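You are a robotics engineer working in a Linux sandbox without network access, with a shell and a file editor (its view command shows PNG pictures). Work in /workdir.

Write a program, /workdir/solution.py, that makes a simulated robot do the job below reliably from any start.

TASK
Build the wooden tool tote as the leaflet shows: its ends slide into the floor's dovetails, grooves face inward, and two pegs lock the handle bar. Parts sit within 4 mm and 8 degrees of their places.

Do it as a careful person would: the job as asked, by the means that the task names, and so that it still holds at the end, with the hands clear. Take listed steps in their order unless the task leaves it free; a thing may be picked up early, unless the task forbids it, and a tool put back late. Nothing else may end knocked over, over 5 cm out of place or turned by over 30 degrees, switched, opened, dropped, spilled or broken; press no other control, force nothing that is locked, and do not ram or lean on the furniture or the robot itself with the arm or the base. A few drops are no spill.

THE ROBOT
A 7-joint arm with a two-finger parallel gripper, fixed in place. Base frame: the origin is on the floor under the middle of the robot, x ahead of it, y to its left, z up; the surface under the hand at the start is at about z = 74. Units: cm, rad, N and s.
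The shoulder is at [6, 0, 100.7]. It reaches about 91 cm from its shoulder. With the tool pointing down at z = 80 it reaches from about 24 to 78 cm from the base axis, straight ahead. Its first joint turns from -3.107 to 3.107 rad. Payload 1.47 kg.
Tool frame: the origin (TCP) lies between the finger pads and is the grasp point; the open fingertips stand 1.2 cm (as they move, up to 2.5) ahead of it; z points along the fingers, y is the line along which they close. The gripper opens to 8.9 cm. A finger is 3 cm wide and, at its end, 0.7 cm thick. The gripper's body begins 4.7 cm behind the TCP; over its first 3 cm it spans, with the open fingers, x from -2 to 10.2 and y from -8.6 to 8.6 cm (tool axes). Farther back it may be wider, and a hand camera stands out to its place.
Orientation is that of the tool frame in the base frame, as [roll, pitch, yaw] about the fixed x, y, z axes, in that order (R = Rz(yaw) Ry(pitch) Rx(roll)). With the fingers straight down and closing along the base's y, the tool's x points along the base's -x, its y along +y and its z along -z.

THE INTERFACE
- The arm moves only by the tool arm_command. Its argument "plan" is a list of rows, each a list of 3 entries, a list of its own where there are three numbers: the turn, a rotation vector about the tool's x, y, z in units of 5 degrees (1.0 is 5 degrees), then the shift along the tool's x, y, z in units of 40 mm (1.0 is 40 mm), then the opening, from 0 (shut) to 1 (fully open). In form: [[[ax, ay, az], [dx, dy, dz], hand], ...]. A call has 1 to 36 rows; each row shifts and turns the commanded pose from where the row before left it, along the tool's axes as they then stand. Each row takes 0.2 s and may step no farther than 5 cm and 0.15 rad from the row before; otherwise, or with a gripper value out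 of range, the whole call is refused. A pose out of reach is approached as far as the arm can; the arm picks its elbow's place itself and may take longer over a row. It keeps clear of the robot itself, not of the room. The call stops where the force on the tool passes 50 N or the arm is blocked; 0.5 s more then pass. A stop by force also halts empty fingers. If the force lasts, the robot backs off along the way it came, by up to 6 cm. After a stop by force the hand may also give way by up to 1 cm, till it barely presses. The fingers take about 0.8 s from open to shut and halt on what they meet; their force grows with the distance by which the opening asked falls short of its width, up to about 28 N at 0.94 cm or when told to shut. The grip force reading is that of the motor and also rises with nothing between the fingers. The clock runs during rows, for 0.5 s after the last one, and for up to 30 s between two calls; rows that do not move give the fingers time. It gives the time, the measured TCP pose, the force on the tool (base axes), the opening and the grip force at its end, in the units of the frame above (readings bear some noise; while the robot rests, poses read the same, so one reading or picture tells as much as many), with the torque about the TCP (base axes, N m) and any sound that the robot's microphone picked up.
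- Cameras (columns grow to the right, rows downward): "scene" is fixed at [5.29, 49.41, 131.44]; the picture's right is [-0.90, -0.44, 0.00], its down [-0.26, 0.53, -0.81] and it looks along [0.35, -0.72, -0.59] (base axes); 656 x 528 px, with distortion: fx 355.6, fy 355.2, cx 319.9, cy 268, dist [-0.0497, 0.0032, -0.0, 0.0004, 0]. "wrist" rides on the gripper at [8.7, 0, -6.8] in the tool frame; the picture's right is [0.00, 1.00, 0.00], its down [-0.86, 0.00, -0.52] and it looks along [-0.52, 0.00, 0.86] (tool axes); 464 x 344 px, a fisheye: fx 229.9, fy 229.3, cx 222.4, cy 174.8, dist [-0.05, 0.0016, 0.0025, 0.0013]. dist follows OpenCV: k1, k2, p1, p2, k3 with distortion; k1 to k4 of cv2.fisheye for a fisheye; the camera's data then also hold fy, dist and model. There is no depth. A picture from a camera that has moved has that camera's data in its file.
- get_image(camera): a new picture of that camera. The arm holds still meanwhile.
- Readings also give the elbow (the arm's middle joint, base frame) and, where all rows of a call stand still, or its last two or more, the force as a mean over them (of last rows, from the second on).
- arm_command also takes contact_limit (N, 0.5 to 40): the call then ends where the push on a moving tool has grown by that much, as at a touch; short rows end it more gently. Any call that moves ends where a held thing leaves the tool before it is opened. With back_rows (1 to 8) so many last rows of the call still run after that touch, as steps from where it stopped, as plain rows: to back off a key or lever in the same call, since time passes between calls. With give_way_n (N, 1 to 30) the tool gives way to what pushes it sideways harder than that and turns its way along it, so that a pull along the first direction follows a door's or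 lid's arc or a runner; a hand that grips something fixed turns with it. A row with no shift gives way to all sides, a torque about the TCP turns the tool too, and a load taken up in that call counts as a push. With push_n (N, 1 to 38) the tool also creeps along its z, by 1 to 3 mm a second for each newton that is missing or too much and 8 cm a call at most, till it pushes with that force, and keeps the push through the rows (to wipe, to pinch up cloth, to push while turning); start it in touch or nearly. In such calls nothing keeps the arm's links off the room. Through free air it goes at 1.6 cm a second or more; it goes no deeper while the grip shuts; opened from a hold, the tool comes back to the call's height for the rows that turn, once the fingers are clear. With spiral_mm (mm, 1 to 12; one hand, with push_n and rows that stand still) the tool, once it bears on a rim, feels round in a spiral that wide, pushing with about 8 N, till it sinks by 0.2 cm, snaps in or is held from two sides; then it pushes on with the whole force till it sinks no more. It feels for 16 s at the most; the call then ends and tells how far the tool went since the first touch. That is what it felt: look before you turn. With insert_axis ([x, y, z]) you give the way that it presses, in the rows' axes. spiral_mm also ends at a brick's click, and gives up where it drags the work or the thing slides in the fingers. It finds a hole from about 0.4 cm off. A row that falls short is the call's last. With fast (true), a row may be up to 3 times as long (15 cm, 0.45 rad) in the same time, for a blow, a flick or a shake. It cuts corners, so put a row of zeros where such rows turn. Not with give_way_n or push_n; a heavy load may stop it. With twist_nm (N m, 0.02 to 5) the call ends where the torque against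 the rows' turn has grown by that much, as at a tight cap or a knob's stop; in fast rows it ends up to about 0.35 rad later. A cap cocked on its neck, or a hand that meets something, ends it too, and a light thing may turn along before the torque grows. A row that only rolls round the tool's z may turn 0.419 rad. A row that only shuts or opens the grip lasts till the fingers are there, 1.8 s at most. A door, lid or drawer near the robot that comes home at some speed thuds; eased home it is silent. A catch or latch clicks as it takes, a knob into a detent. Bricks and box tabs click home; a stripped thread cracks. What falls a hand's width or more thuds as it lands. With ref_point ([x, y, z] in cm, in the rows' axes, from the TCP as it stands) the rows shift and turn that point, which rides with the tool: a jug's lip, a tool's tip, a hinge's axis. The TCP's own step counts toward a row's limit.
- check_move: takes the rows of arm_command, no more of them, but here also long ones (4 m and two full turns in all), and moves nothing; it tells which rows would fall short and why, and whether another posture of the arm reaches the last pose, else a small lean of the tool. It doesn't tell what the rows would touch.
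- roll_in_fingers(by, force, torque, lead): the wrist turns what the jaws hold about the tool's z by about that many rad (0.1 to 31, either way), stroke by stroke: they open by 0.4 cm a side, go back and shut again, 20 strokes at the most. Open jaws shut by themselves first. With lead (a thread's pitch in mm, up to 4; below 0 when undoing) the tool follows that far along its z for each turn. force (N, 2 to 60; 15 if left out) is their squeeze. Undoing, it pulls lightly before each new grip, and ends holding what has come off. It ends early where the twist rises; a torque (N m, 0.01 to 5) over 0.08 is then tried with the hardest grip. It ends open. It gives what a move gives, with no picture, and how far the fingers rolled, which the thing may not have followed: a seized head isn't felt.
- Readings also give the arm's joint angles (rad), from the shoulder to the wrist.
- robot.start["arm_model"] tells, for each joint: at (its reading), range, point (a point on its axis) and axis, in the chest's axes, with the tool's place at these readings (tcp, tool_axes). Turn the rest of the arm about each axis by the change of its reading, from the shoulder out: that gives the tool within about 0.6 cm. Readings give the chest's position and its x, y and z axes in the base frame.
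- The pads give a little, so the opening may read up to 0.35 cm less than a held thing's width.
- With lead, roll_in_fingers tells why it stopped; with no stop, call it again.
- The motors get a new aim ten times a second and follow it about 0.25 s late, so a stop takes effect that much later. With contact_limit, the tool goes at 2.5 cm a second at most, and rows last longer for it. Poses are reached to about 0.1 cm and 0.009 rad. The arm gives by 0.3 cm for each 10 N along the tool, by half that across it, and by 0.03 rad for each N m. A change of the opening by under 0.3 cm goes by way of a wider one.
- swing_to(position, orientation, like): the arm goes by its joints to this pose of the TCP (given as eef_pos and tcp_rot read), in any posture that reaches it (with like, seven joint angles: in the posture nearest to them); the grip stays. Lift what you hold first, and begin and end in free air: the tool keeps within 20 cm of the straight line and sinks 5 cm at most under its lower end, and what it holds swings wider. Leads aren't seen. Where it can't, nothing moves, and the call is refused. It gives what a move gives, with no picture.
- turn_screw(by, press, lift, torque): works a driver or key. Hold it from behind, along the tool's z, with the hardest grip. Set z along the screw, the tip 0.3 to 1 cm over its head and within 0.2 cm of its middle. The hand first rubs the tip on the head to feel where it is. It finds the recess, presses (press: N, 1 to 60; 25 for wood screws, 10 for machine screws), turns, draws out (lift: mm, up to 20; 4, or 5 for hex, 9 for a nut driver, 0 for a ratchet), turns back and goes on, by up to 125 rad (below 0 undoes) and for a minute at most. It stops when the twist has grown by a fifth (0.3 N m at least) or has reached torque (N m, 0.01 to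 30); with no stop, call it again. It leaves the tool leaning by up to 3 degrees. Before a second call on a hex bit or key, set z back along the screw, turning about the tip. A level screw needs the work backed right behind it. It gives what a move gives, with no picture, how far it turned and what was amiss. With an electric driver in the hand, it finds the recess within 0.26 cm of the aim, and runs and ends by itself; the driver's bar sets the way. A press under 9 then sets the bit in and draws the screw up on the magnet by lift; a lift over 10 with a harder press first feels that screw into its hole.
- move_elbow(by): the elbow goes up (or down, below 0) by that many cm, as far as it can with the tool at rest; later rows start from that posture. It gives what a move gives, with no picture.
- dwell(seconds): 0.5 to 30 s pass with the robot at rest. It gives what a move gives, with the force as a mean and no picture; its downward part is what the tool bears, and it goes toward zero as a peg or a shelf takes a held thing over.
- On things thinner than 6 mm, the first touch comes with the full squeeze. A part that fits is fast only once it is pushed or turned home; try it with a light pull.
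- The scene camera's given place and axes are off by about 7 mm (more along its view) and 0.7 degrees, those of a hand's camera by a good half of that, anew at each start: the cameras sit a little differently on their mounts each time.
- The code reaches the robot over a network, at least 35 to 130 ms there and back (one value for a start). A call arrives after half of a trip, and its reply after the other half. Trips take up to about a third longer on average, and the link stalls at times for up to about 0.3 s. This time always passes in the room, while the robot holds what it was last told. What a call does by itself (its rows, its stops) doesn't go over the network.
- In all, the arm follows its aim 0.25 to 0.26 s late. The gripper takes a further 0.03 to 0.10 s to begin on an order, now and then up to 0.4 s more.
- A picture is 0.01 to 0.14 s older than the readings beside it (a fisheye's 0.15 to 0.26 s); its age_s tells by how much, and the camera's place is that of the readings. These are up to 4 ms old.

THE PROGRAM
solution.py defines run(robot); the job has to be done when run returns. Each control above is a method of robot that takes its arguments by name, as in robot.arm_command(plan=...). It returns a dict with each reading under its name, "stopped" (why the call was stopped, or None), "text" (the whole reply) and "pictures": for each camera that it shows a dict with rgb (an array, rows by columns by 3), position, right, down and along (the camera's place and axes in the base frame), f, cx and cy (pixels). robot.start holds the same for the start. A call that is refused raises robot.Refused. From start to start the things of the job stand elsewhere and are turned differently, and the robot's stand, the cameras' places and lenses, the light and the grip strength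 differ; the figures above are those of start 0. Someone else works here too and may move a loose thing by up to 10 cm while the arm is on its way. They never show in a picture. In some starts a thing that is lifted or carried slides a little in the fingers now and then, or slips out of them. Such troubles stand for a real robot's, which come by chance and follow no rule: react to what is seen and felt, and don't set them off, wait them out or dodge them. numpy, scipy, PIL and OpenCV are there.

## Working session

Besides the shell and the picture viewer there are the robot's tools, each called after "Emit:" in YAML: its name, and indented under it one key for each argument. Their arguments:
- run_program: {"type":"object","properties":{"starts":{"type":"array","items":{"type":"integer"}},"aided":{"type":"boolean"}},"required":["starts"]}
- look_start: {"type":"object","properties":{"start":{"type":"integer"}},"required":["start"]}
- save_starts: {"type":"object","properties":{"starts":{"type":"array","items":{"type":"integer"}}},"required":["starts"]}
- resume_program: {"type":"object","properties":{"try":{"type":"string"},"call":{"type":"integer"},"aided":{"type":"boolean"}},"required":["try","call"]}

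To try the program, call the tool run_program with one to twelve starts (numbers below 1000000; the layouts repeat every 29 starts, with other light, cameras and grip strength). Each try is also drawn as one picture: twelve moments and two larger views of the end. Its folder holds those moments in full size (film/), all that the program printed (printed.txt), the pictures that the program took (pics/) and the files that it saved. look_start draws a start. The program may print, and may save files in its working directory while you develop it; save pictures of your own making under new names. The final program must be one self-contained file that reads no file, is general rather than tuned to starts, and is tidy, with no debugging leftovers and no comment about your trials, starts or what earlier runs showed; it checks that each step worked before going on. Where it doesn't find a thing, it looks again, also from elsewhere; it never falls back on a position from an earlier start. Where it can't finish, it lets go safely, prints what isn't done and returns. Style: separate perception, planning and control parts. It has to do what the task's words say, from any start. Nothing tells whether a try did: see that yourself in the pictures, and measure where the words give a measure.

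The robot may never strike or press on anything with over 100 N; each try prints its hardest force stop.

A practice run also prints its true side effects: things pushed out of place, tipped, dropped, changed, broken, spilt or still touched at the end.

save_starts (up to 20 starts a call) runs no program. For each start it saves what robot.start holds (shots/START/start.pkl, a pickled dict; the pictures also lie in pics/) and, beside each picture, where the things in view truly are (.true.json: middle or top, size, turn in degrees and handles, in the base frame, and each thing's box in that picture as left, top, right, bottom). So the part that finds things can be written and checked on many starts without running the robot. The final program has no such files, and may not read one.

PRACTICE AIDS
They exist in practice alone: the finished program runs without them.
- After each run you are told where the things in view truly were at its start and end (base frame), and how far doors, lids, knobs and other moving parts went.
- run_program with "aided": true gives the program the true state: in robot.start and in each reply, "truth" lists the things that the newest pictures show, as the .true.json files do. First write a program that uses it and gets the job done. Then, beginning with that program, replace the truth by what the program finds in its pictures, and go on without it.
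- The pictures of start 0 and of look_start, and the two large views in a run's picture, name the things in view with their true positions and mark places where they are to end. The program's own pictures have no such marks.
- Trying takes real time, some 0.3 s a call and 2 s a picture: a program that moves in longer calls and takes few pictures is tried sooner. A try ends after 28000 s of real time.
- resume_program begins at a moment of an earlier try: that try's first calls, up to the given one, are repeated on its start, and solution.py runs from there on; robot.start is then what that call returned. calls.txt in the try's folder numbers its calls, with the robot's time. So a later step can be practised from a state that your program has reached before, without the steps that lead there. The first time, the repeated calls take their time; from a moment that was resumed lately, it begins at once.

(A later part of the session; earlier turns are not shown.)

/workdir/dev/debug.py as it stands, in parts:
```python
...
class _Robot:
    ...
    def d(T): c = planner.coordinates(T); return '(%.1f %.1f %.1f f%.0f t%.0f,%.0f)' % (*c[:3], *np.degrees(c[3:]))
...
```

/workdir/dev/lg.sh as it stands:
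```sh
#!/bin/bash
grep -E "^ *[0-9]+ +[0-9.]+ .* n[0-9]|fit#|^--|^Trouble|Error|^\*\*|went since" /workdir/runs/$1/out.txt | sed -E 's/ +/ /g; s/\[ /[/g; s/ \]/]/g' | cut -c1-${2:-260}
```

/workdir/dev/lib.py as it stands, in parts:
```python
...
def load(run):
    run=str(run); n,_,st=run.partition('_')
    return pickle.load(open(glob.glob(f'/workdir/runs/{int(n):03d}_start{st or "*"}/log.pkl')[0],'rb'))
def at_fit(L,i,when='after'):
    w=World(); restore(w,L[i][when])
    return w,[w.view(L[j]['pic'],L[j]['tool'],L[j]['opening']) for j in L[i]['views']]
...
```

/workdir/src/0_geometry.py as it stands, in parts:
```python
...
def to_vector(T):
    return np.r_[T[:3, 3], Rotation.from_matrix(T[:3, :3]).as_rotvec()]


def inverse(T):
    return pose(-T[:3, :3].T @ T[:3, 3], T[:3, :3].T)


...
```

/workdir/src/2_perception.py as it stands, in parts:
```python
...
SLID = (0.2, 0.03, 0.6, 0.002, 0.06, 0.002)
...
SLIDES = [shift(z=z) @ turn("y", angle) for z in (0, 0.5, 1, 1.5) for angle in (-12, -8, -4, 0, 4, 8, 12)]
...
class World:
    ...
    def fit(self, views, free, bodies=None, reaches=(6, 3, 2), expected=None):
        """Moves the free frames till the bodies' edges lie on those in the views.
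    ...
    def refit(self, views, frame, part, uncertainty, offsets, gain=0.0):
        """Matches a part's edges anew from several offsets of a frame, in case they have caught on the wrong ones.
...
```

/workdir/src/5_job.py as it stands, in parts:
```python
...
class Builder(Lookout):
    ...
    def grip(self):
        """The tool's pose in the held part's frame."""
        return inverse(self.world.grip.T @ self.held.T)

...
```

View /workdir/runs/020_start10/film.png

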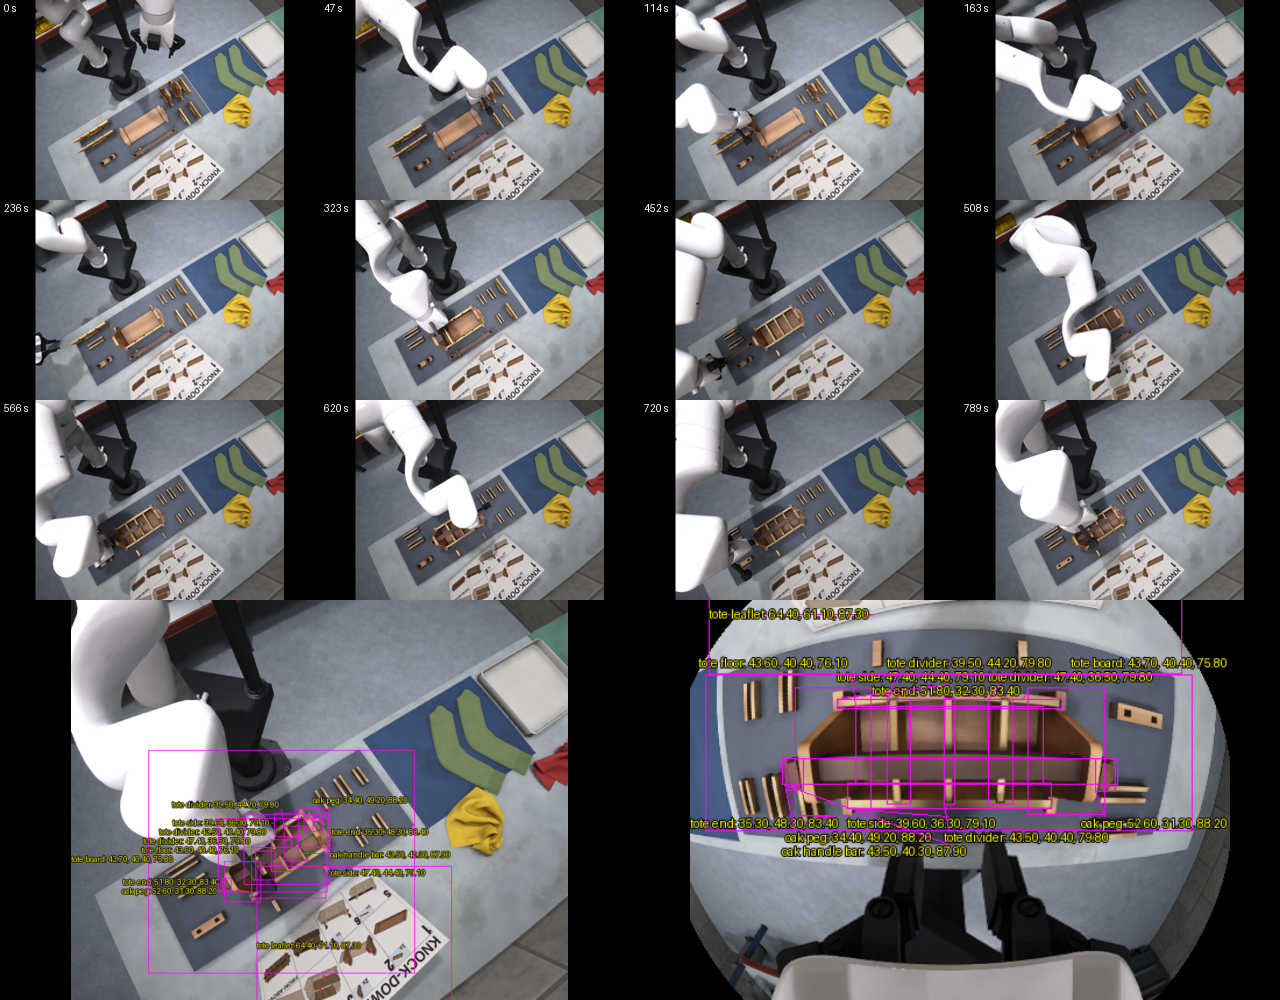

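```bash
cd /workdir; ls runs/020_start10/film runs/020_start10/pics | head -40; dev/lg.sh 020_start10 210 | sed "s/{'stops so far[^}]*}//" | sed -n '/choose second divider/,/choose third divider/p' | head -40;  dev/lg.sh 020_start10 210 | sed "s/{'stops so far[^}]*}//" | sed -n '/choose handle bar/,/choose second peg/p' | grep -v "^ fit#.*inspect" | head -120
```

```text
runs/020_start10/film:
00_0s.png
01_47s.png
02_114s.png
03_163s.png
04_236s.png
05_323s.png
06_452s.png
07_508s.png
08_566s.png
09_620s.png
10_720s.png
11_789s.png

runs/020_start10/pics:
000_scene.json
000_scene.png
000_wrist.json
000_wrist.png
005_wrist.json
005_wrist.png
007_wrist.json
007_wrist.png
010_wrist.json
010_wrist.png
012_wrist.json
012_wrist.png
015_wrist.json
015_wrist.png
017_wrist.json
017_wrist.png
020_wrist.json
020_wrist.png
021_scene.json
021_scene.png
025_wrist.json
025_wrist.png
050_wrist.json
050_wrist.png
053_wrist.json
** choose second divider exact w0.8 (-29.9 8.2 5.8 f90 t0,-15) -> (-0.0 -0.3 7.7 f90 t0,-15) checks 1 0.7s
152 341.4 hover<pick n22 at [-30.03 8.28 10.75] e[-0.11 0.03 -0.08 | 2 -2 3] F [-0.4 0.4 0.] M [0.02 -0.01 -0.01] w 2.07  
 fit#93 inspect kit[0.02 -0.03 0.00 | -0 -0 -0] second divider [0.04 0.05 0.00 | 0 0 2] s0.86 b44 floor s0.86 fit s0.95
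154 345.2 pick<advance n15 at [-29.93 8.12 5.75] e[0.02 -0.08 -0.08 | 2 -2 4] F [0.6 -0.4 -0.2] M [0.01 -0.01 -0.] w 2.07 co=5  
155 346.4 set_opening<grip n1 at [-29.94 8.12 5.76] e[0.01 -0.08 -0.07 | 2 -0 5] F [0.1 -0.7 1.1] M [0.01 -0.01 -0.01] w 0.81  
156 349.2 carry<advance n8 at [-29.92 8.12 8.59] e[0.03 -0.09 0.01 | 4 -2 4] F [0.5 -0.6 -0.1] M [-0.02 0.01 0.] w 0.81 co=8  
157 355.9 carry<advance n31 at [0.04 -0.33 14.02] e[0.07 0.00 -0.04 | -2 -4 1] F [-0.1 -0.1 -0.7] M [-0.02 -0.01 0.02] w 0.81  
 fit#96 check_hold kit[0.00 0.01 -0.03 | -0 -0 0] grip[0.10 -0.01 -0.04 | -0 -2 -0] second divider [0.07 0.05 6.49 | -2 -4 -1] s0.82 b30 floor s0.91 fit s0.95
160 358.0 fit_from_above<join n3 at [0.03 -0.35 13.9] e[0.06 -0.00 -0.06 | -2 -4 -1] F [-0.3 -0.4 -0.6] M [-0. -0.04 -0.01] w 0.81 co=4  
161 365.6 slide<fit_from_above n35 at [-0.09 -0.27 7.66] e[-0.05 0.07 0.00 | -2 -4 -1] F [-0.3 -0.1 -0.1] M [0.01 0.04 0.03] w 0.81 co=4.0  
162 368.0 let_go<join n8 at [-0.13 -0.35 12.72] e[-0.08 -0.00 0.06 | -2 -4 -1] F [-0.1 0.4 -0.1] M [-0.02 0.01 0.01] w 2.05  
 fit#99 inspect kit[-0.02 -0.01 -0.00 | -0 -0 0] second divider [-0.05 0.11 -0.00 | -0 -2 1] s0.55 b-20 floor s0.94 fit s0.95 LOW second divider 0.55 -20
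Trouble with the second divider: it is not where it should be.
166 372.1 hover<look_from n14 at [11.14 -1.98 22.94] e[0.21 -0.10 -0.06 | 2 4 0] F [-0.9 0.1 0.2] M [0.01 0.01 0.05] w 2.05  
169 374.9 hover<look_from n11 at [-0.1 -6.78 23.04] e[-0.03 0.10 0.04 | 4 2 2] F [0.1 -1.2 0.1] M [-0.03 -0.03 0.] w 2.05  
172 377.8 hover<look_from n11 at [-11.09 -1.85 22.86] e[-0.02 0.03 -0.14 | -6 -4 -1] F [-0.5 0.6 -0.7] M [-0.03 0. -0.03] w 2.05  
 fit#103 take_stock kit[0.03 0.01 -0.02 | 0 0 -2] floor s0.95 fit s0.94
** search#104 second divider True mid [-0.03 -0.014 4.635] up [0. -0. 1.] head -0 s0.97 b161 8s
** choose third divider exact w0.8 (-33.6 -10.1 5.7 f90 t0,-30) -> (-5.5 -3.1 7.6 f90 t-0,-30) checks 1 0.9s
** choose handle bar exact w2.0 (2.5 11.8 4.1 f-0 t0,0) -> (14.5 -0.1 14.8 f0 t0,-0) checks 1 0.8s
193 435.3 hover<pick n26 at [2.6 11.73 7.05] e[0.12 -0.05 -0.09 | 3 1 1] F [0.5 -0.1 -0.3] M [0.01 -0.01 -0.03] w 3.29  
195 439.0 pick<advance n11 at [2.44 11.88 4.17] e[-0.08 0.11 0.03 | 3 -2 2] F [0.3 -0.3 -0.6] M [-0.01 -0.04 0.01] w 3.29 co=5  
196 440.2 set_opening<grip n1 at [2.44 11.87 4.17] e[-0.08 0.09 0.03 | 1 0 2] F [-0.3 -1.3 0.2] M [-0.08 0.04 0.02] w 2.01  
197 442.2 carry<advance n5 at [2.46 11.9 5.43] e[-0.06 0.12 0.04 | 3 -2 2] F [-0.1 -0.1 -0.8] M [0.03 -0.04 0.01] w 2.01 co=8  
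198 449.4 carry<advance n33 at [32.07 0.06 14.75] e[-0.05 0.09 -0.08 | 1 1 -3] F [-0.1 0.1 -0.5] M [0.05 -0.01 -0.03] w 2.01  
199 451.5 enter_window<fit_bar n8 at [31.15 -0.1 14.75] e[0.01 0.04 -0.07 | 1 1 1] F [-0.4 0.1 -0.8] M [-0.06 -0.03 -0.01] w 2.01 co=6  
 fit#117 check_hold kit[0.06 0.01 -0.02 | 0 0 -0] grip[0.04 0.00 0.03 | 0 0 0] first end [0.09 -0.11 0.03 | -1 -3 4] s0.89 b38 second end [-0.04 -0.09 0.02 | 1 6 -1] s0.87 b19 handle bar [28.13 -0.11 0.11 | 1 -
** leans [np.float64(0.05), np.float64(-0.04)]
202 455.7 feel_to<enter_window n9 at [30.31 -0.01 14.81] e[0.06 0.08 -0.01 | 1 1 2] F [0.4 -0.1 -0.5] M [-0.01 0.01 0.04] w 2.01 co=4  
203 462.2 wiggle<enter_window n36 at [29.91 -0.17 15.03] e[0.56 -0.07 0.21 | 1 -11 -3] F [1.6 1.1 0.3] M [-0.02 0.02 0.01] w 2.01 co=7 stopped in row 30: TOUCH  
204 464.4 feel_to<wiggle n7 at [29.89 -0.19 15.05] e[0.54 -0.10 0.23 | 1 -15 -3] F [1.9 0.1 -0.] M [0.03 -0.06 -0.05] w 2.01 co=6 stopped in row 7: TOUCH  
205 466.8 enter_window<fit_bar n9 at [31.08 -0.13 14.94] e[-0.07 -0.04 0.12 | 3 -13 -3] F [-0.1 -0.1 -0.5] M [-0.02 -0.06 0.01] w 2.01 co=6  
 fit#120 check_hold kit[0.01 0.03 -0.00 | 0 0 0] grip[0.03 -0.00 0.03 | 0 1 1] first end [0.06 -0.12 0.03 | -1 -5 4] s0.89 b39 second end [-0.05 -0.11 0.02 | 1 2 -1] s0.87 b18 handle bar [28.16 -0.14 0.23 | 2 -
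** leans [np.float64(-0.01), np.float64(0.02)]
208 470.9 feel_to<enter_window n9 at [30.1 -0.16 14.84] e[-0.14 -0.04 0.02 | 1 -8 -3] F [-0. -0.1 -1.2] M [0.01 0.02 -0.] w 2.01 co=4  
209 476.9 wiggle<enter_window n36 at [29.87 -0.08 14.84] e[0.53 0.04 0.02 | -2 -16 3] F [1.1 -0.4 -0.4] M [-0. -0.01 0.07] w 2.01 co=7 stopped in row 27: TOUCH  
210 479.0 feel_to<wiggle n6 at [29.86 -0.22 14.87] e[0.52 -0.10 0.05 | -2 -18 -3] F [2. -0.7 -0.3] M [0. 0. 0.08] w 2.01 co=6 stopped in row 6: TOUCH  
211 481.6 enter_window<fit_bar n10 at [31.1 -0.18 14.77] e[-0.04 -0.06 -0.06 | -2 -18 -1] F [-0.2 -0.1 -0.4] M [-0.02 -0.02 0.02] w 2.01 co=6  
 fit#123 check_hold kit[-0.03 -0.02 -0.00 | 0 0 -0] grip[0.02 -0.01 0.02 | 0 1 1] first end [0.05 -0.13 0.03 | -1 -4 4] s0.90 b40 second end [-0.06 -0.13 0.02 | 1 2 -1] s0.86 b17 handle bar [28.21 -0.13 0.04 | 
** leans [np.float64(-0.01), np.float64(0.03)]
214 485.8 feel_to<enter_window n9 at [30.21 -0.04 14.81] e[-0.04 0.08 -0.01 | 2 -12 -1] F [0.1 0.6 -1.3] M [-0.01 -0.01 0.] w 2.01 co=4  
215 492.1 wiggle<enter_window n36 at [29.89 0.03 14.78] e[0.54 0.14 -0.04 | -1 -14 4] F [2.1 -0.7 -0.8] M [-0.02 0.04 0.1] w 2.01 co=7 stopped in row 29: TOUCH  
216 494.2 feel_to<wiggle n6 at [29.87 -0.06 14.87] e[0.52 0.05 0.05 | 1 -19 -1] F [2. 0.4 0.2] M [-0.02 0.01 0.12] w 2.01 co=6 stopped in row 6: TOUCH  
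217 496.5 join<advance n9 at [32.12 0.08 14.71] e[-0.07 0.11 -0.11 | -2 -9 6] F [-0.1 -0.3 -1.] M [-0. -0.06 0.03] w 2.01 co=12  
Trouble with the handle bar: it does not go into the window.
218 498.2 carry<put_away n4 at [32.11 0.08 14.73] e[-0.08 0.12 -0.09 | -2 -9 6] F [0.2 1.2 -1.] M [-0.03 -0.06 0.03] w 2.01 co=8  
219 504.8 carry<put_away n30 at [3.01 11.78 4.72] e[0.03 -0.01 -0.35 | 3 -5 4] F [0.8 1.2 2.2] M [-0.01 0.35 -0.12] w 2.01  
220 505.9 slide<put_away n7 at [3.01 11.8 4.53] e[0.03 0.01 0.26 | 1 -7 4] F [0.5 1.1 0.8] M [0.02 0.05 -0.04] w 2.01 co=4.0 stopped in row 3: TOUCH  
221 507.9 let_go<put_away n6 at [2.97 11.75 7.55] e[-0.01 -0.04 0.02 | 1 -7 4] F [0.4 -0.2 -0.] M [0.03 -0. -0.01] w 3.32  
223 515.0 hover<look_from n32 at [11.06 4.05 22.95] e[0.02 0.05 -0.05 | -3 -1 2] F [0.1 0.3 -0.5] M [-0.03 0. 0.01] w 3.32  
226 517.9 hover<look_from n11 at [-0.02 -1.05 22.95] e[-0.07 -0.05 -0.05 | 3 -3 0] F [-0.8 -1.2 0.5] M [-0. -0.01 -0.03] w 3.32  
229 520.7 hover<look_from n11 at [-10.95 3.86 22.92] e[0.00 -0.14 -0.08 | 3 1 4] F [0.1 0.2 -0.1] M [-0. -0.03 0.01] w 3.32  
 fit#127 take_stock kit[-0.07 -0.02 0.00 | -0 0 -0] floor s0.96 fit s0.94
** choose handle bar exact w2.0 (3.2 11.7 4.2 f0 t0,-0) -> (14.5 -0.1 14.5 f0 t-0,0) checks 1 0.7s
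232 525.4 hover<pick n12 at [3.3 11.77 8.04] e[0.13 0.03 -0.16 | -0 0 -1] F [-0.4 -0.1 0.] M [-0.01 -0.01 -0.02] w 3.32  
234 529.5 pick<advance n13 at [3.07 11.79 4.31] e[-0.06 -0.03 0.11 | -0 -0 -2] F [0.4 0.8 -0.2] M [0. 0.03 0.02] w 3.32 co=5  
235 530.6 set_opening<grip n1 at [3.08 11.78 4.31] e[-0.05 -0.04 0.11 | -0 -0 -2] F [0.4 -0.4 0.5] M [0.01 -0.03 0.03] w 1.99  
236 532.4 carry<advance n4 at [3.12 11.79 5.61] e[-0.00 -0.02 0.16 | -0 -0 -2] F [-0.1 -0.3 -1.6] M [-0.01 -0.04 0.04] w 1.99 co=8  
237 539.3 carry<advance n32 at [31.97 0.02 14.73] e[-0.15 0.05 0.13 | -4 -4 -0] F [-0.5 -0.1 -0.9] M [0.02 -0.02 -0.02] w 1.99  
238 541.5 enter_window<fit_bar n8 at [31.06 -0.17 14.73] e[-0.07 -0.04 0.14 | -2 -4 2] F [0.4 1. -1.] M [-0.01 0.03 -0.01] w 1.99 co=6  
 fit#132 check_hold kit[0.07 0.01 -0.01 | 0 0 0] grip[0.04 -0.03 0.12 | 0 -0 -1] first end [0.03 -0.15 0.04 | -1 -5 3] s0.91 b41 second end [-0.07 -0.16 0.02 | 0 3 -1] s0.86 b17 handle bar [28.05 -0.19 0.28 | -
** leans [np.float64(-0.03), np.float64(0.04)]
241 545.0 feel_to<enter_window n8 at [30.28 -0.14 15.09] e[-0.03 -0.03 0.07 | -2 3 -0] F [0.3 -0. -0.4] M [0.01 -0.04 0.01] w 1.99 co=4  
242 552.8 wiggle<enter_window n36 at [29.37 -0.03 15.11] e[-0.05 0.07 0.10 | 1 1 -0] F [-0.6 0.4 -0.8] M [-0.01 -0.03 0.01] w 1.99 co=7  
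 fit#135 check_hold kit[-0.03 0.01 -0.01 | 0 0 0] grip[-0.04 0.00 0.53 | 0 -6 -0] first end [0.04 -0.12 0.04 | -2 -4 3] s0.94 b43 second end [-0.08 -0.16 0.02 | 0 3 -1] s0.86 b17 handle bar [26.38 -0.07 0.25 | 
** leans [np.float64(-0.02), np.float64(0.04)]
245 560.8 fit_bar<join n28 at [15.52 -0.09 15.06] e[-0.01 -0.01 0.05 | 1 0 -2] F [-0. -0.6 -0.8] M [-0.01 -0.04 0.] w 1.99 co=6  
246 566.2 wiggle<fit_bar n24 at [14.41 -0.17 15.07] e[-0.12 -0.09 0.06 | 1 0 -2] F [0.6 0.3 -1.] M [-0.01 0.02 -0.] w 1.99 co=7  
 fit#138 check_hold kit[-0.01 -0.03 -0.00 | -0 0 -0] grip[-0.05 0.00 0.53 | 0 -6 -0] first end [0.03 -0.08 0.03 | -2 -1 3] s0.95 b117 second end [-0.10 -0.17 0.02 | 0 5 -2] s0.87 b19 handle bar [11.40 -0.17 0.2
** leans [np.float64(0.02), np.float64(0.03)]
249 569.4 feel_to<ease_home n4 at [14.47 -0.04 14.92] e[-0.04 -0.04 -0.01 | 1 0 -5] F [0.3 -0.6 -0.4] M [0.02 0.01 0.02] w 1.99 co=8  
250 570.1 ease_home<fit_bar n1 at [14.53 0.01 14.87] e[-0.03 0.02 -0.06 | 1 0 -5] F [-0.4 0.4 -1.4] M [-0.01 -0.04 -0.02] w 1.99 co=6  
251 572.1 let_go<join n6 at [14.57 -0.02 17.9] e[0.01 -0.01 -0.03 | 1 0 -5] F [-0. -0.6 -1.2] M [-0.02 0.02 0.01] w 3.32  
** choose handle bar exact entered w2.0 (3.6 0.0 14.0 f180 t-0,0) -> (-8.0 -0.1 14.2 f180 t0,0) checks 1 0.4s
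255 581.0 hover<pick n30 at [3.69 0.05 18.04] e[0.10 0.03 0.05 | -0 0 -3] F [0. 0.7 -0.1] M [0.01 -0.04 -0.03] w 3.32  
257 584.9 pick<advance n13 at [3.57 -0.01 13.91] e[-0.00 -0.08 -0.07 | -0 1 -4] F [0.6 -0.6 -0.6] M [0. 0. 0.02] w 3.32 co=5  
258 585.9 set_opening<grip n1 at [3.58 -0.01 13.91] e[0.00 -0.07 -0.07 | -0 1 -4] F [0. 0.6 0.1] M [0.03 0.03 0.03] w 1.99  
259 590.3 enter_window<fit_bar n19 at [-2.8 -0.09 14.01] e[0.00 0.03 -0.09 | 0 -2 -2] F [-0.2 0.1 -2.] M [0.04 0.11 -0.01] w 1.99 co=6  
 fit#146 check_hold kit[-0.01 0.00 -0.01 | 0 -0 1] grip[-0.02 0.00 -0.08 | -0 -0 -0] first end [0.04 -0.05 0.03 | -2 -3 2] s0.90 b28 second end [-0.07 -0.17 0.01 | 0 -2 -0] s0.89 b60 handle bar [5.25 -0.04 0.08
** leans [np.float64(-0.0), np.float64(0.1)]
262 594.5 feel_to<enter_window n10 at [-3.7 -0.12 14.14] e[0.03 -0.00 0.05 | 0 -1 -0] F [0.3 0.1 -1.4] M [-0.03 0.06 -0.02] w 1.99 co=4  
263 602.3 wiggle<enter_window n36 at [-4.61 -0.07 14.16] e[0.03 0.05 0.07 | 0 -1 -2] F [0.1 -0.1 -0.5] M [-0.01 0.09 -0.] w 1.99 co=7  
 fit#149 check_hold kit[0.01 0.01 0.00 | 0 -0 -0] grip[-0.02 0.00 -0.08 | -0 0 -0] first end [0.04 -0.08 0.03 | -2 -3 2] s0.91 b39 second end [-0.05 -0.17 0.02 | 0 -0 1] s0.93 b128 handle bar [3.43 -0.02 0.22 |
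** leans [np.float64(0.0), np.float64(0.06)]
266 611.9 wiggle<fit_bar n36 at [-6.32 -0.15 14.11] e[0.22 0.02 -0.02 | -1 -0 2] F [-0.8 1.4 -1.1] M [0.01 0.06 -0.01] w 1.99 co=7  
267 619.7 wiggle<fit_bar n36 at [-7.78 -0.16 14.06] e[0.26 0.02 -0.02 | -1 -0 -0] F [-0. -0.4 -0.3] M [0.05 0.05 0.01] w 1.99 co=7  
 fit#152 check_hold kit[0.01 -0.01 0.01 | 0 0 0] grip[-0.02 0.01 -0.08 | -0 0 0] first end [0.05 -0.09 0.03 | -2 -4 3] s0.91 b38 second end [-0.07 -0.17 0.02 | 1 2 1] s0.88 b96 handle bar [0.24 -0.09 0.11 | -0 
** leans [np.float64(-0.01), np.float64(0.05)]
270 622.7 feel_to<ease_home n4 at [-7.86 -0.23 13.98] e[0.17 -0.05 -0.03 | -1 -1 -1] F [0.2 0.2 -0.8] M [0.06 0.07 0.03] w 1.99 co=8  
271 624.0 ease_home<fit_bar n4 at [-8.05 -0.27 14.04] e[0.16 -0.09 0.03 | -1 -1 -1] F [0.1 -0.7 -0.3] M [-0.03 0.06 0.01] w 1.99 co=6  
272 626.2 let_go<join n7 at [-8.06 -0.25 18.] e[0.15 -0.07 -0.01 | -1 -1 -1] F [0.5 -0.8 0.6] M [0.01 -0.01 0.02] w 3.30  
** choose first peg exact w1.2 (25.0 6.0 6.5 f90 t0,0) -> (12.8 -0.2 18.1 f90 t-0,0) checks 1 0.4s
276 633.1 hover<pick n20 at [24.94 5.89 9.28] e[-0.02 -0.10 -0.18 | -1 5 -0] F [-0.6 0. 0.3] M [0.01 0.02 -0.02] w 2.48  
278 636.1 pick<advance n11 at [24.93 6.1 6.44] e[-0.01 0.13 -0.02 | -4 -2 -3] F [0.2 -0.1 -0.1] M [0.01 -0.03 -0.03] w 2.48 co=5  
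279 637.3 set_opening<grip n1 at [24.94 6.08 6.42] e[0.00 0.12 -0.04 | -4 -2 -3] F [-0.4 -0.1 -0.2] M [-0. -0.01 0.02] w 1.19  
280 640.0 carry<advance n10 at [24.91 6.05 10.02] e[-0.03 0.08 0.06 | -4 -2 -3] F [0.2 0.1 -0.9] M [-0. -0.04 -0.02] w 1.19 co=8  
281 644.3 carry<advance n25 at [14.69 0.86 21.15] e[0.33 0.91 -0.07 | 0 -2 -1] F [0.4 0.7 0.2] M [0. 0.01 -0.02] w 0.00 stopped in row 19: the held thing left the tool 
Trouble with the first peg: it slipped in the fingers.
283 647.8 hover<look_from n14 at [25.69 -1.27 22.87] e[0.12 -0.05 -0.13 | 2 -5 -4] F [-0. -0.1 0.2] M [-0.01 0. 0.01] w 0.00  
286 650.7 hover<look_from n11 at [14.47 -6.21 23.12] e[-0.11 0.01 0.12 | 3 3 4] F [0.4 2. 0.6] M [0. 0.03 0.02] w 0.00  
289 653.6 hover<look_from n11 at [3.6 -1.19 22.87] e[0.03 0.04 -0.13 | -3 -2 -0] F [-0.8 0.5 0.] M [0.05 0.01 0.01] w 0.00  
 fit#161 take_stock kit[-0.05 -0.04 -0.02 | -0 0 0] floor s0.96 fit s0.92
** search#162 first peg True mid [15.81 5.109 2.485] up [0. 0. 1.] head -180 s0.89 b29 13s
** choose first peg exact None checks 0 0.0s
** choose first peg stow w2.4 (16.5 5.1 5.4 f180 t0,-30) -> (24.3 6.0 5.9 f0 t-0,-30) checks 1 0.2s
292 674.7 hover<pick n26 at [16.65 5.05 9.4] e[0.19 -0.06 -0.04 | 1 -0 0] F [0.2 -0.1 0.1] M [0.01 0.01 0.03] w 3.61  
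294 678.2 pick<stow n13 at [16.43 5.08 5.41] e[0.05 -0.03 -0.03 | 1 -0 2] F [-0.5 -0.1 0.3] M [-0. -0.01 0.] w 3.61 co=5  
295 679.3 set_opening<grip n1 at [16.41 5.08 5.42] e[0.03 -0.02 -0.02 | -1 -0 3] F [-0.3 0. 0.2] M [-0.01 0.04 -0.01] w 2.40  
296 681.6 carry<stow n8 at [16.38 5.16 8.31] e[-0.00 0.06 0.12 | 1 -0 2] F [0.1 0.2 -0.5] M [-0.03 0. 0.02] w 2.40 co=8  
297 689.4 carry<stow n36 at [24.3 6.03 9.33] e[-0.01 0.03 0.11 | -2 -7 1] F [-0.1 -0.3 0.9] M [-0.01 0.02 0.04] w 2.40  
298 692.9 carry<stow n11 at [24.31 5.99 8.68] e[-0.01 -0.01 -0.04 | 1 1 4] F [0.4 0.2 -1.3] M [0.01 0.03 -0.01] w 2.40  
 fit#167 check_hold kit[0.02 -0.00 0.01 | -0 0 1] grip[0.03 0.00 -0.00 | -0 0 0] first peg [-0.02 -0.02 2.85 | 1 -0 4] s0.79 b15 floor s0.87 fit s0.84 LOW first end 0.30 -50
301 699.5 slide<stow n22 at [24.36 6.09 6.01] e[0.04 0.08 0.09 | -0 0 4] F [-0.2 -0.8 -1.] M [-0.04 0.04 -0.01] w 2.40 co=4.0  
302 701.7 let_go<stow n7 at [24.38 5.96 10.01] e[0.06 -0.04 0.09 | -0 0 4] F [0.3 -0.1 0.4] M [-0.02 -0.01 0.] w 3.68  
** choose first peg exact w1.2 (25.0 6.0 6.5 f90 t-0,-0) -> (12.8 -0.2 18.1 f90 t0,0) checks 1 0.2s
305 707.1 hover<pick n22 at [25.05 6. 9.44] e[0.06 0.05 -0.02 | -1 -0 -4] F [-0.1 0.6 1.] M [0.03 -0.01 -0.] w 2.46  
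307 710.2 pick<advance n11 at [24.98 6.02 6.52] e[-0.03 0.03 0.06 | -0 -1 -0] F [-0.3 0.6 0.3] M [0.02 -0.01 0.02] w 2.46 co=5  
308 711.4 set_opening<grip n1 at [24.98 6.02 6.52] e[-0.03 0.03 0.06 | -0 -1 -0] F [0.4 0.1 -0.3] M [-0.01 0.04 -0.04] w 1.19  
309 714.1 carry<advance n10 at [24.97 6.06 10.06] e[-0.05 0.06 0.10 | -0 -1 -0] F [0.3 0.3 -0.8] M [-0.04 -0.01 -0.03] w 1.19 co=8  
310 719.5 carry<advance n24 at [14.4 -0.17 21.35] e[0.01 0.03 0.02 | -2 2 -1] F [-0.5 0.1 -0.1] M [0.01 -0.02 0.] w 1.19  
 fit#174 check_hold kit[-0.02 -0.05 -0.01 | -0 0 1] grip[-0.04 -0.00 0.05 | 0 0 -0] first peg [1.64 -0.17 4.85 | -2 0 -3] s0.70 b7 floor s0.89 fit s0.93
313 723.2 fit_from_above<join n10 at [12.77 -0.03 20.55] e[0.04 -0.03 -0.01 | 5 3 0] F [-0.4 -0.1 -0.3] M [-0. -0.03 0.] w 1.19 co=4  
314 727.7 slide<fit_from_above n20 at [12.74 -0.01 18.15] e[0.01 -0.01 -0.06 | 5 3 0] F [0.7 0.3 -0.1] M [-0. -0.01 0.01] w 1.19 co=4.0  
315 729.7 let_go<join n6 at [12.74 -0.08 21.24] e[-0.00 -0.08 0.03 | 2 -3 -2] F [0. 0.3 -0.2] M [0.01 0.01 0.01] w 2.48  
316 731.1 press_peg<join n4 at [13. -0.23 20.83] e[-0.03 -0.03 -0.09 | -0 3 -1] F [-0.2 0.9 0.3] M [0.04 0.03 -0.01] w 0.02  
317 736.6 press_peg<join n25 at [13.1 -0.14 18.04] e[0.07 0.07 0.82 | -0 5 -1] F [-0.6 -0.3 1.8] M [-0.04 0. 0.01] w 0.02 co=8 stopped in row 25: TOUCH  
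318 738.1 press_peg<join n5 at [13.06 -0.25 20.79] e[0.02 -0.04 -0.13 | -0 5 -1] F [0.4 1. -0.4] M [-0.01 -0.01 0.01] w 2.99  
** proud 0.12
** choose second peg exact w1.2 (31.0 6.0 6.5 f90 t0,0) -> (-12.9 -0.3 18.1 f90 t0,0) checks 1 0.8s
```

```bash
cd /workdir; sed -i 's/|^\\\*\\\*|/|\\*\\*|/' dev/lg.sh; cat dev/lg.sh; grep -h "refit" runs/020_*/out.txt; cat dev/t_slid.py; cat dev/show.py; ls dev
```

```text
#!/bin/bash
grep -E "^ *[0-9]+ +[0-9.]+ .* n[0-9]|fit#|^--|^Trouble|Error|\*\*|went since" /workdir/runs/$1/out.txt | sed -E 's/ +/ /g; s/\[ /[/g; s/ \]/]/g' | cut -c1-${2:-260}
      ** refit first side [  0.83  -0.00  -0.00 |  -0   -0   -0] s0.89 b86 0.8s
      ** refit second side [ -4.86  -0.03   0.00 |  -0    0   -3] s0.69 b9 0.9s
      ** refit second side [  0.01   0.06   0.00 |   8   -1   -0] s0.94 b121 0.8s
      ** refit second side [ -0.01   0.01  -0.00 |   0    1    1] s0.97 b137 1.3s
      ** refit third divider [  0.19   0.01   0.69 |  -0  -67    0] s0.93 b56 0.6s
      ** refit handle bar [ -0.08   0.03   0.41 |  -0   -6    1] s0.91 b113 0.8s
      ** refit first peg [ -0.17  -0.00   0.04 |   0   26   -0] s0.86 b20 0.5s
      ** refit second peg [ -0.14  -0.00   0.14 |   0   -5   -0] s0.93 b26 0.5s
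      ** refit second side [ -0.10  -0.01   0.39 |  -0   29    1] s0.91 b102 1.1s
      ** refit second side [  0.00  -0.01   0.20 |   0    7   -1] s0.96 b118 1.3s
      ** refit first peg [  0.05  -0.01  -0.00 |   0  -21   -0] s0.93 b28 0.6s
      ** refit second peg [ -0.02  -0.01   0.05 |   0  -18    0] s0.93 b26 0.5s
from lib import *
import re,sys
for f in sorted(glob.glob('/workdir/runs/01[789]_*/out.txt')):
    run=f.split('/')[3]; L=pickle.load(open(f.replace('out.txt','log.pkl'),'rb')); out=[]; n=0; t=time.time(); pegs=[]
    for l in open(f):
        m=re.search(r'fit#(\d+) check_hold',l)
        if m:
            w,V=at_fit(L,int(m[1])); p=[p for p in w.parts.values() if p.parent is w.grip][0]; T=w.grip.T
            s0=w.refit(V,w.grip,p,SLID,[])
            if p.shape is PEG: pegs.append('%.2f'%s0.share)
            if s0.share>0.88: continue
            n+=1; s=w.refit(V,w.grip,p,SLID,SLIDES,0.12); d=to_vector(inverse(T)@w.grip.T)
            if s!=s0: out.append('%s %s %.2f/%.0f>%.2f/%.0f x%.2f z%.2f r%.0f'%(m[1],p.name,*s0,*s,d[0],d[2],d[4]*1000))
    print(run,n,'%.1fs'%((time.time()-t)/max(n,1)),pegs,*out,sep=' | ',flush=True)
from lib import *
import sys
L=load(sys.argv[1]); mode=sys.argv[2]; ims=[]
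for i in map(int,sys.argv[3].split(',')):
    w,V=at_fit(L,i)
    for v in V[-2:]:
        if ('w' in mode and v.fisheye) or ('s' in mode and not v.fisheye):
            b=[w.board] if 'r' in mode else None
            sc=1.3 if 'm' in mode else 2
            if v.fisheye: ims.append(overlay(w,v,sc,b,label=str(i),hand='h' in mode))
            else:
                w.tool.T=v.tool; c=v.project(v.tool[:3,3][None]+(0,0,-3))[0]; x0=int(np.clip(c[0]-116,0,656-232)); y0=int(np.clip(c[1]-86,0,528-172))
                ims.append(overlay(w,v,2*sc,b,label=str(i),hand='h' in mode,crop=(x0,x0+232,y0,y0+172)))
grid(ims,3 if 'm' in mode else 2)
5_job_v3.py
base.py
cal0.py
cal1.pkl
cal1.py
debug.py
dims.pkl
dims.py
exp1.py
exp2.py
exp3.py
fall.py
fall_eval.py
fall_plot.py
falls.pkl
falls_res.pkl
geo.py
layouts.py
layouts.txt
lg.sh
lib.py
mk.sh
rect.py
scenes0.png
scenes1.png
scenes2.png
sheet.png
sheet.py
show.py
src_019
src_v2
t_bias.py
t_cal.py
t_clear.py
t_coarse.py
t_e.py
t_fit.py
t_hand.py
t_hand2.py
t_hold.py
t_leaf.py
t_len.py
t_mock.py
t_peg.py
t_plan.py
t_reach.py
t_rec.py
t_rec2.py
t_search.py
t_slid.py
t_v.py
t_w.py
t_why.py
t_why2.py
t_z.py
x0.npy
```

```bash
cd /workdir/dev; cat lib.py; cat > t_slid2.py <<'E'
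from lib import *
import sys
L=load(sys.argv[1])
for i in map(int,sys.argv[2].split(',')):
    w,V=at_fit(L,i); p=[p for p in w.parts.values() if p.parent is w.grip][0]; T=w.grip.T
    s0=w.refit(V,w.grip,p,SLID,[]); print(i,p.name,'old %.2f %.0f'%s0)
    res=[]
    for off in SLIDES:
        w.grip.T=T@off; s=w.fit(V,{w.grip:SLID},[p],(8,4,2,2))[p]; d=to_vector(inverse(T)@w.grip.T); res.append((round(s.balance),round(s.share,2),np.round(d[[0,2]],2).tolist(),round(d[4]*1000)))
    for r in sorted(res,reverse=True)[:5]: print('   ',r)
E
python3 t_slid2.py 20_10 117,120,123,132; python3 show.py 20_10 ws 117,132
```

```text
import glob,pickle,time,json
exec(''.join(open(f).read() for f in sorted(glob.glob('/workdir/src/[0-9]*.py'))))
from geo import sheet
np.set_printoptions(linewidth=200,suppress=True,precision=3)
def tool_of(d): return pose(d['eef_pos'],Rotation.from_euler('xyz',d['tcp_rot']).as_matrix())
def overlay(w,view,sc=2,bodies=None,label='',hand=False,crop=None):
    im=cv2.resize(view.rgb[...,::-1].astype(np.uint8),None,fx=sc,fy=sc,interpolation=cv2.INTER_CUBIC)
    for e in w.edges(view,bodies or w.bodies(),2):
        good=e.found&(abs(e.misses())<1)
        for p,g in zip(e.uv,good):
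            cv2.circle(im,tuple(int(round(c)) for c in (p+.5)*sc-.5),1 if sc>1.6 else 0,(0,255,0) if g else (0,0,255),-1)
    if hand:
        s=view.hand
        for p in view.project(apply(view.tool,s.points)): cv2.circle(im,tuple(int(round(c)) for c in (p+.5)*sc-.5),0,(255,255,0),-1)
    if crop: im=im[int(crop[2]*sc):int(crop[3]*sc),int(crop[0]*sc):int(crop[1]*sc)].copy()
    cv2.putText(im,label,(10,25),0,.7,(255,0,255),2)
    return im
def truth_kit(s):
    for t in json.load(open(f'/workdir/shots/{s}/pics/000_scene.true.json'))['things']:
        if t['name']=='tote end' and t['yaw']<0:
            T=shift(*t['centre'][:2],75.2)@turn('z',t['yaw']); return T@shift(20,7)
def restore(w,st):
    fr=dict(kit=w.kit,grip=w.grip,wc=w.wrist_camera,floor=w.floor,tool=w.tool,**w.parts)
    if 'sc' in st['fr']:
        w.scene_camera=w.scene_camera or Camera(pose()); fr['sc']=w.scene_camera
    for k,(T,p,sp) in st['fr'].items():
        fr[k].T=T.copy(); fr[k].parent=fr.get(p)
        if k in('wc','sc'): fr[k].spread=sp
    w.missing={w.parts[m] for m in st['missing']}
def load(run):
    run=str(run); n,_,st=run.partition('_')
    return pickle.load(open(glob.glob(f'/workdir/runs/{int(n):03d}_start{st or "*"}/log.pkl')[0],'rb'))
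def at_fit(L,i,when='after'):
    w=World(); restore(w,L[i][when])
    return w,[w.view(L[j]['pic'],L[j]['tool'],L[j]['opening']) for j in L[i]['views']]
def grid(ims,n,out='/workdir/dev/sheet.png'):
    H=max(i.shape[0] for i in ims); W=max(i.shape[1] for i in ims)
    ims=[cv2.copyMakeBorder(i,0,H-i.shape[0],0,W-i.shape[1],0) for i in ims]
    while len(ims)%n: ims.append(0*ims[0])
    cv2.imwrite(out,np.vstack([np.hstack(ims[k:k+n]) for k in range(0,len(ims),n)]))
117 handle bar old 0.81 67
    (102, np.float64(0.9), [-0.06, 0.23], 32)
    (101, np.float64(0.9), [-0.06, 0.28], 36)
    (101, np.float64(0.9), [-0.06, 0.23], 33)
    (100, np.float64(0.89), [0.03, 0.34], 47)
    (99, np.float64(0.89), [-0.06, 0.22], 32)
120 handle bar old 0.86 88
    (111, np.float64(0.92), [-0.14, 0.24], 31)
    (106, np.float64(0.91), [-0.05, 0.33], 44)
    (106, np.float64(0.91), [-0.05, 0.32], 43)
    (105, np.float64(0.91), [-0.05, 0.31], 40)
    (105, np.float64(0.91), [-0.05, 0.3], 40)
123 handle bar old 0.87 94
    (111, np.float64(0.92), [-0.12, 0.23], 29)
    (109, np.float64(0.92), [0.08, 0.39], 50)
    (109, np.float64(0.92), [0.07, 0.42], 51)
    (109, np.float64(0.9), [-0.04, 0.18], 23)
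    (108, np.float64(0.91), [-0.03, 0.25], 33)
132 handle bar old 0.51 -60
    (113, np.float64(0.91), [-0.08, 0.41], -6)
    (111, np.float64(0.91), [-0.08, 0.43], -5)
    (111, np.float64(0.91), [-0.08, 0.41], -5)
    (111, np.float64(0.91), [-0.08, 0.41], -5)
    (111, np.float64(0.91), [-0.09, 0.45], -2)
```

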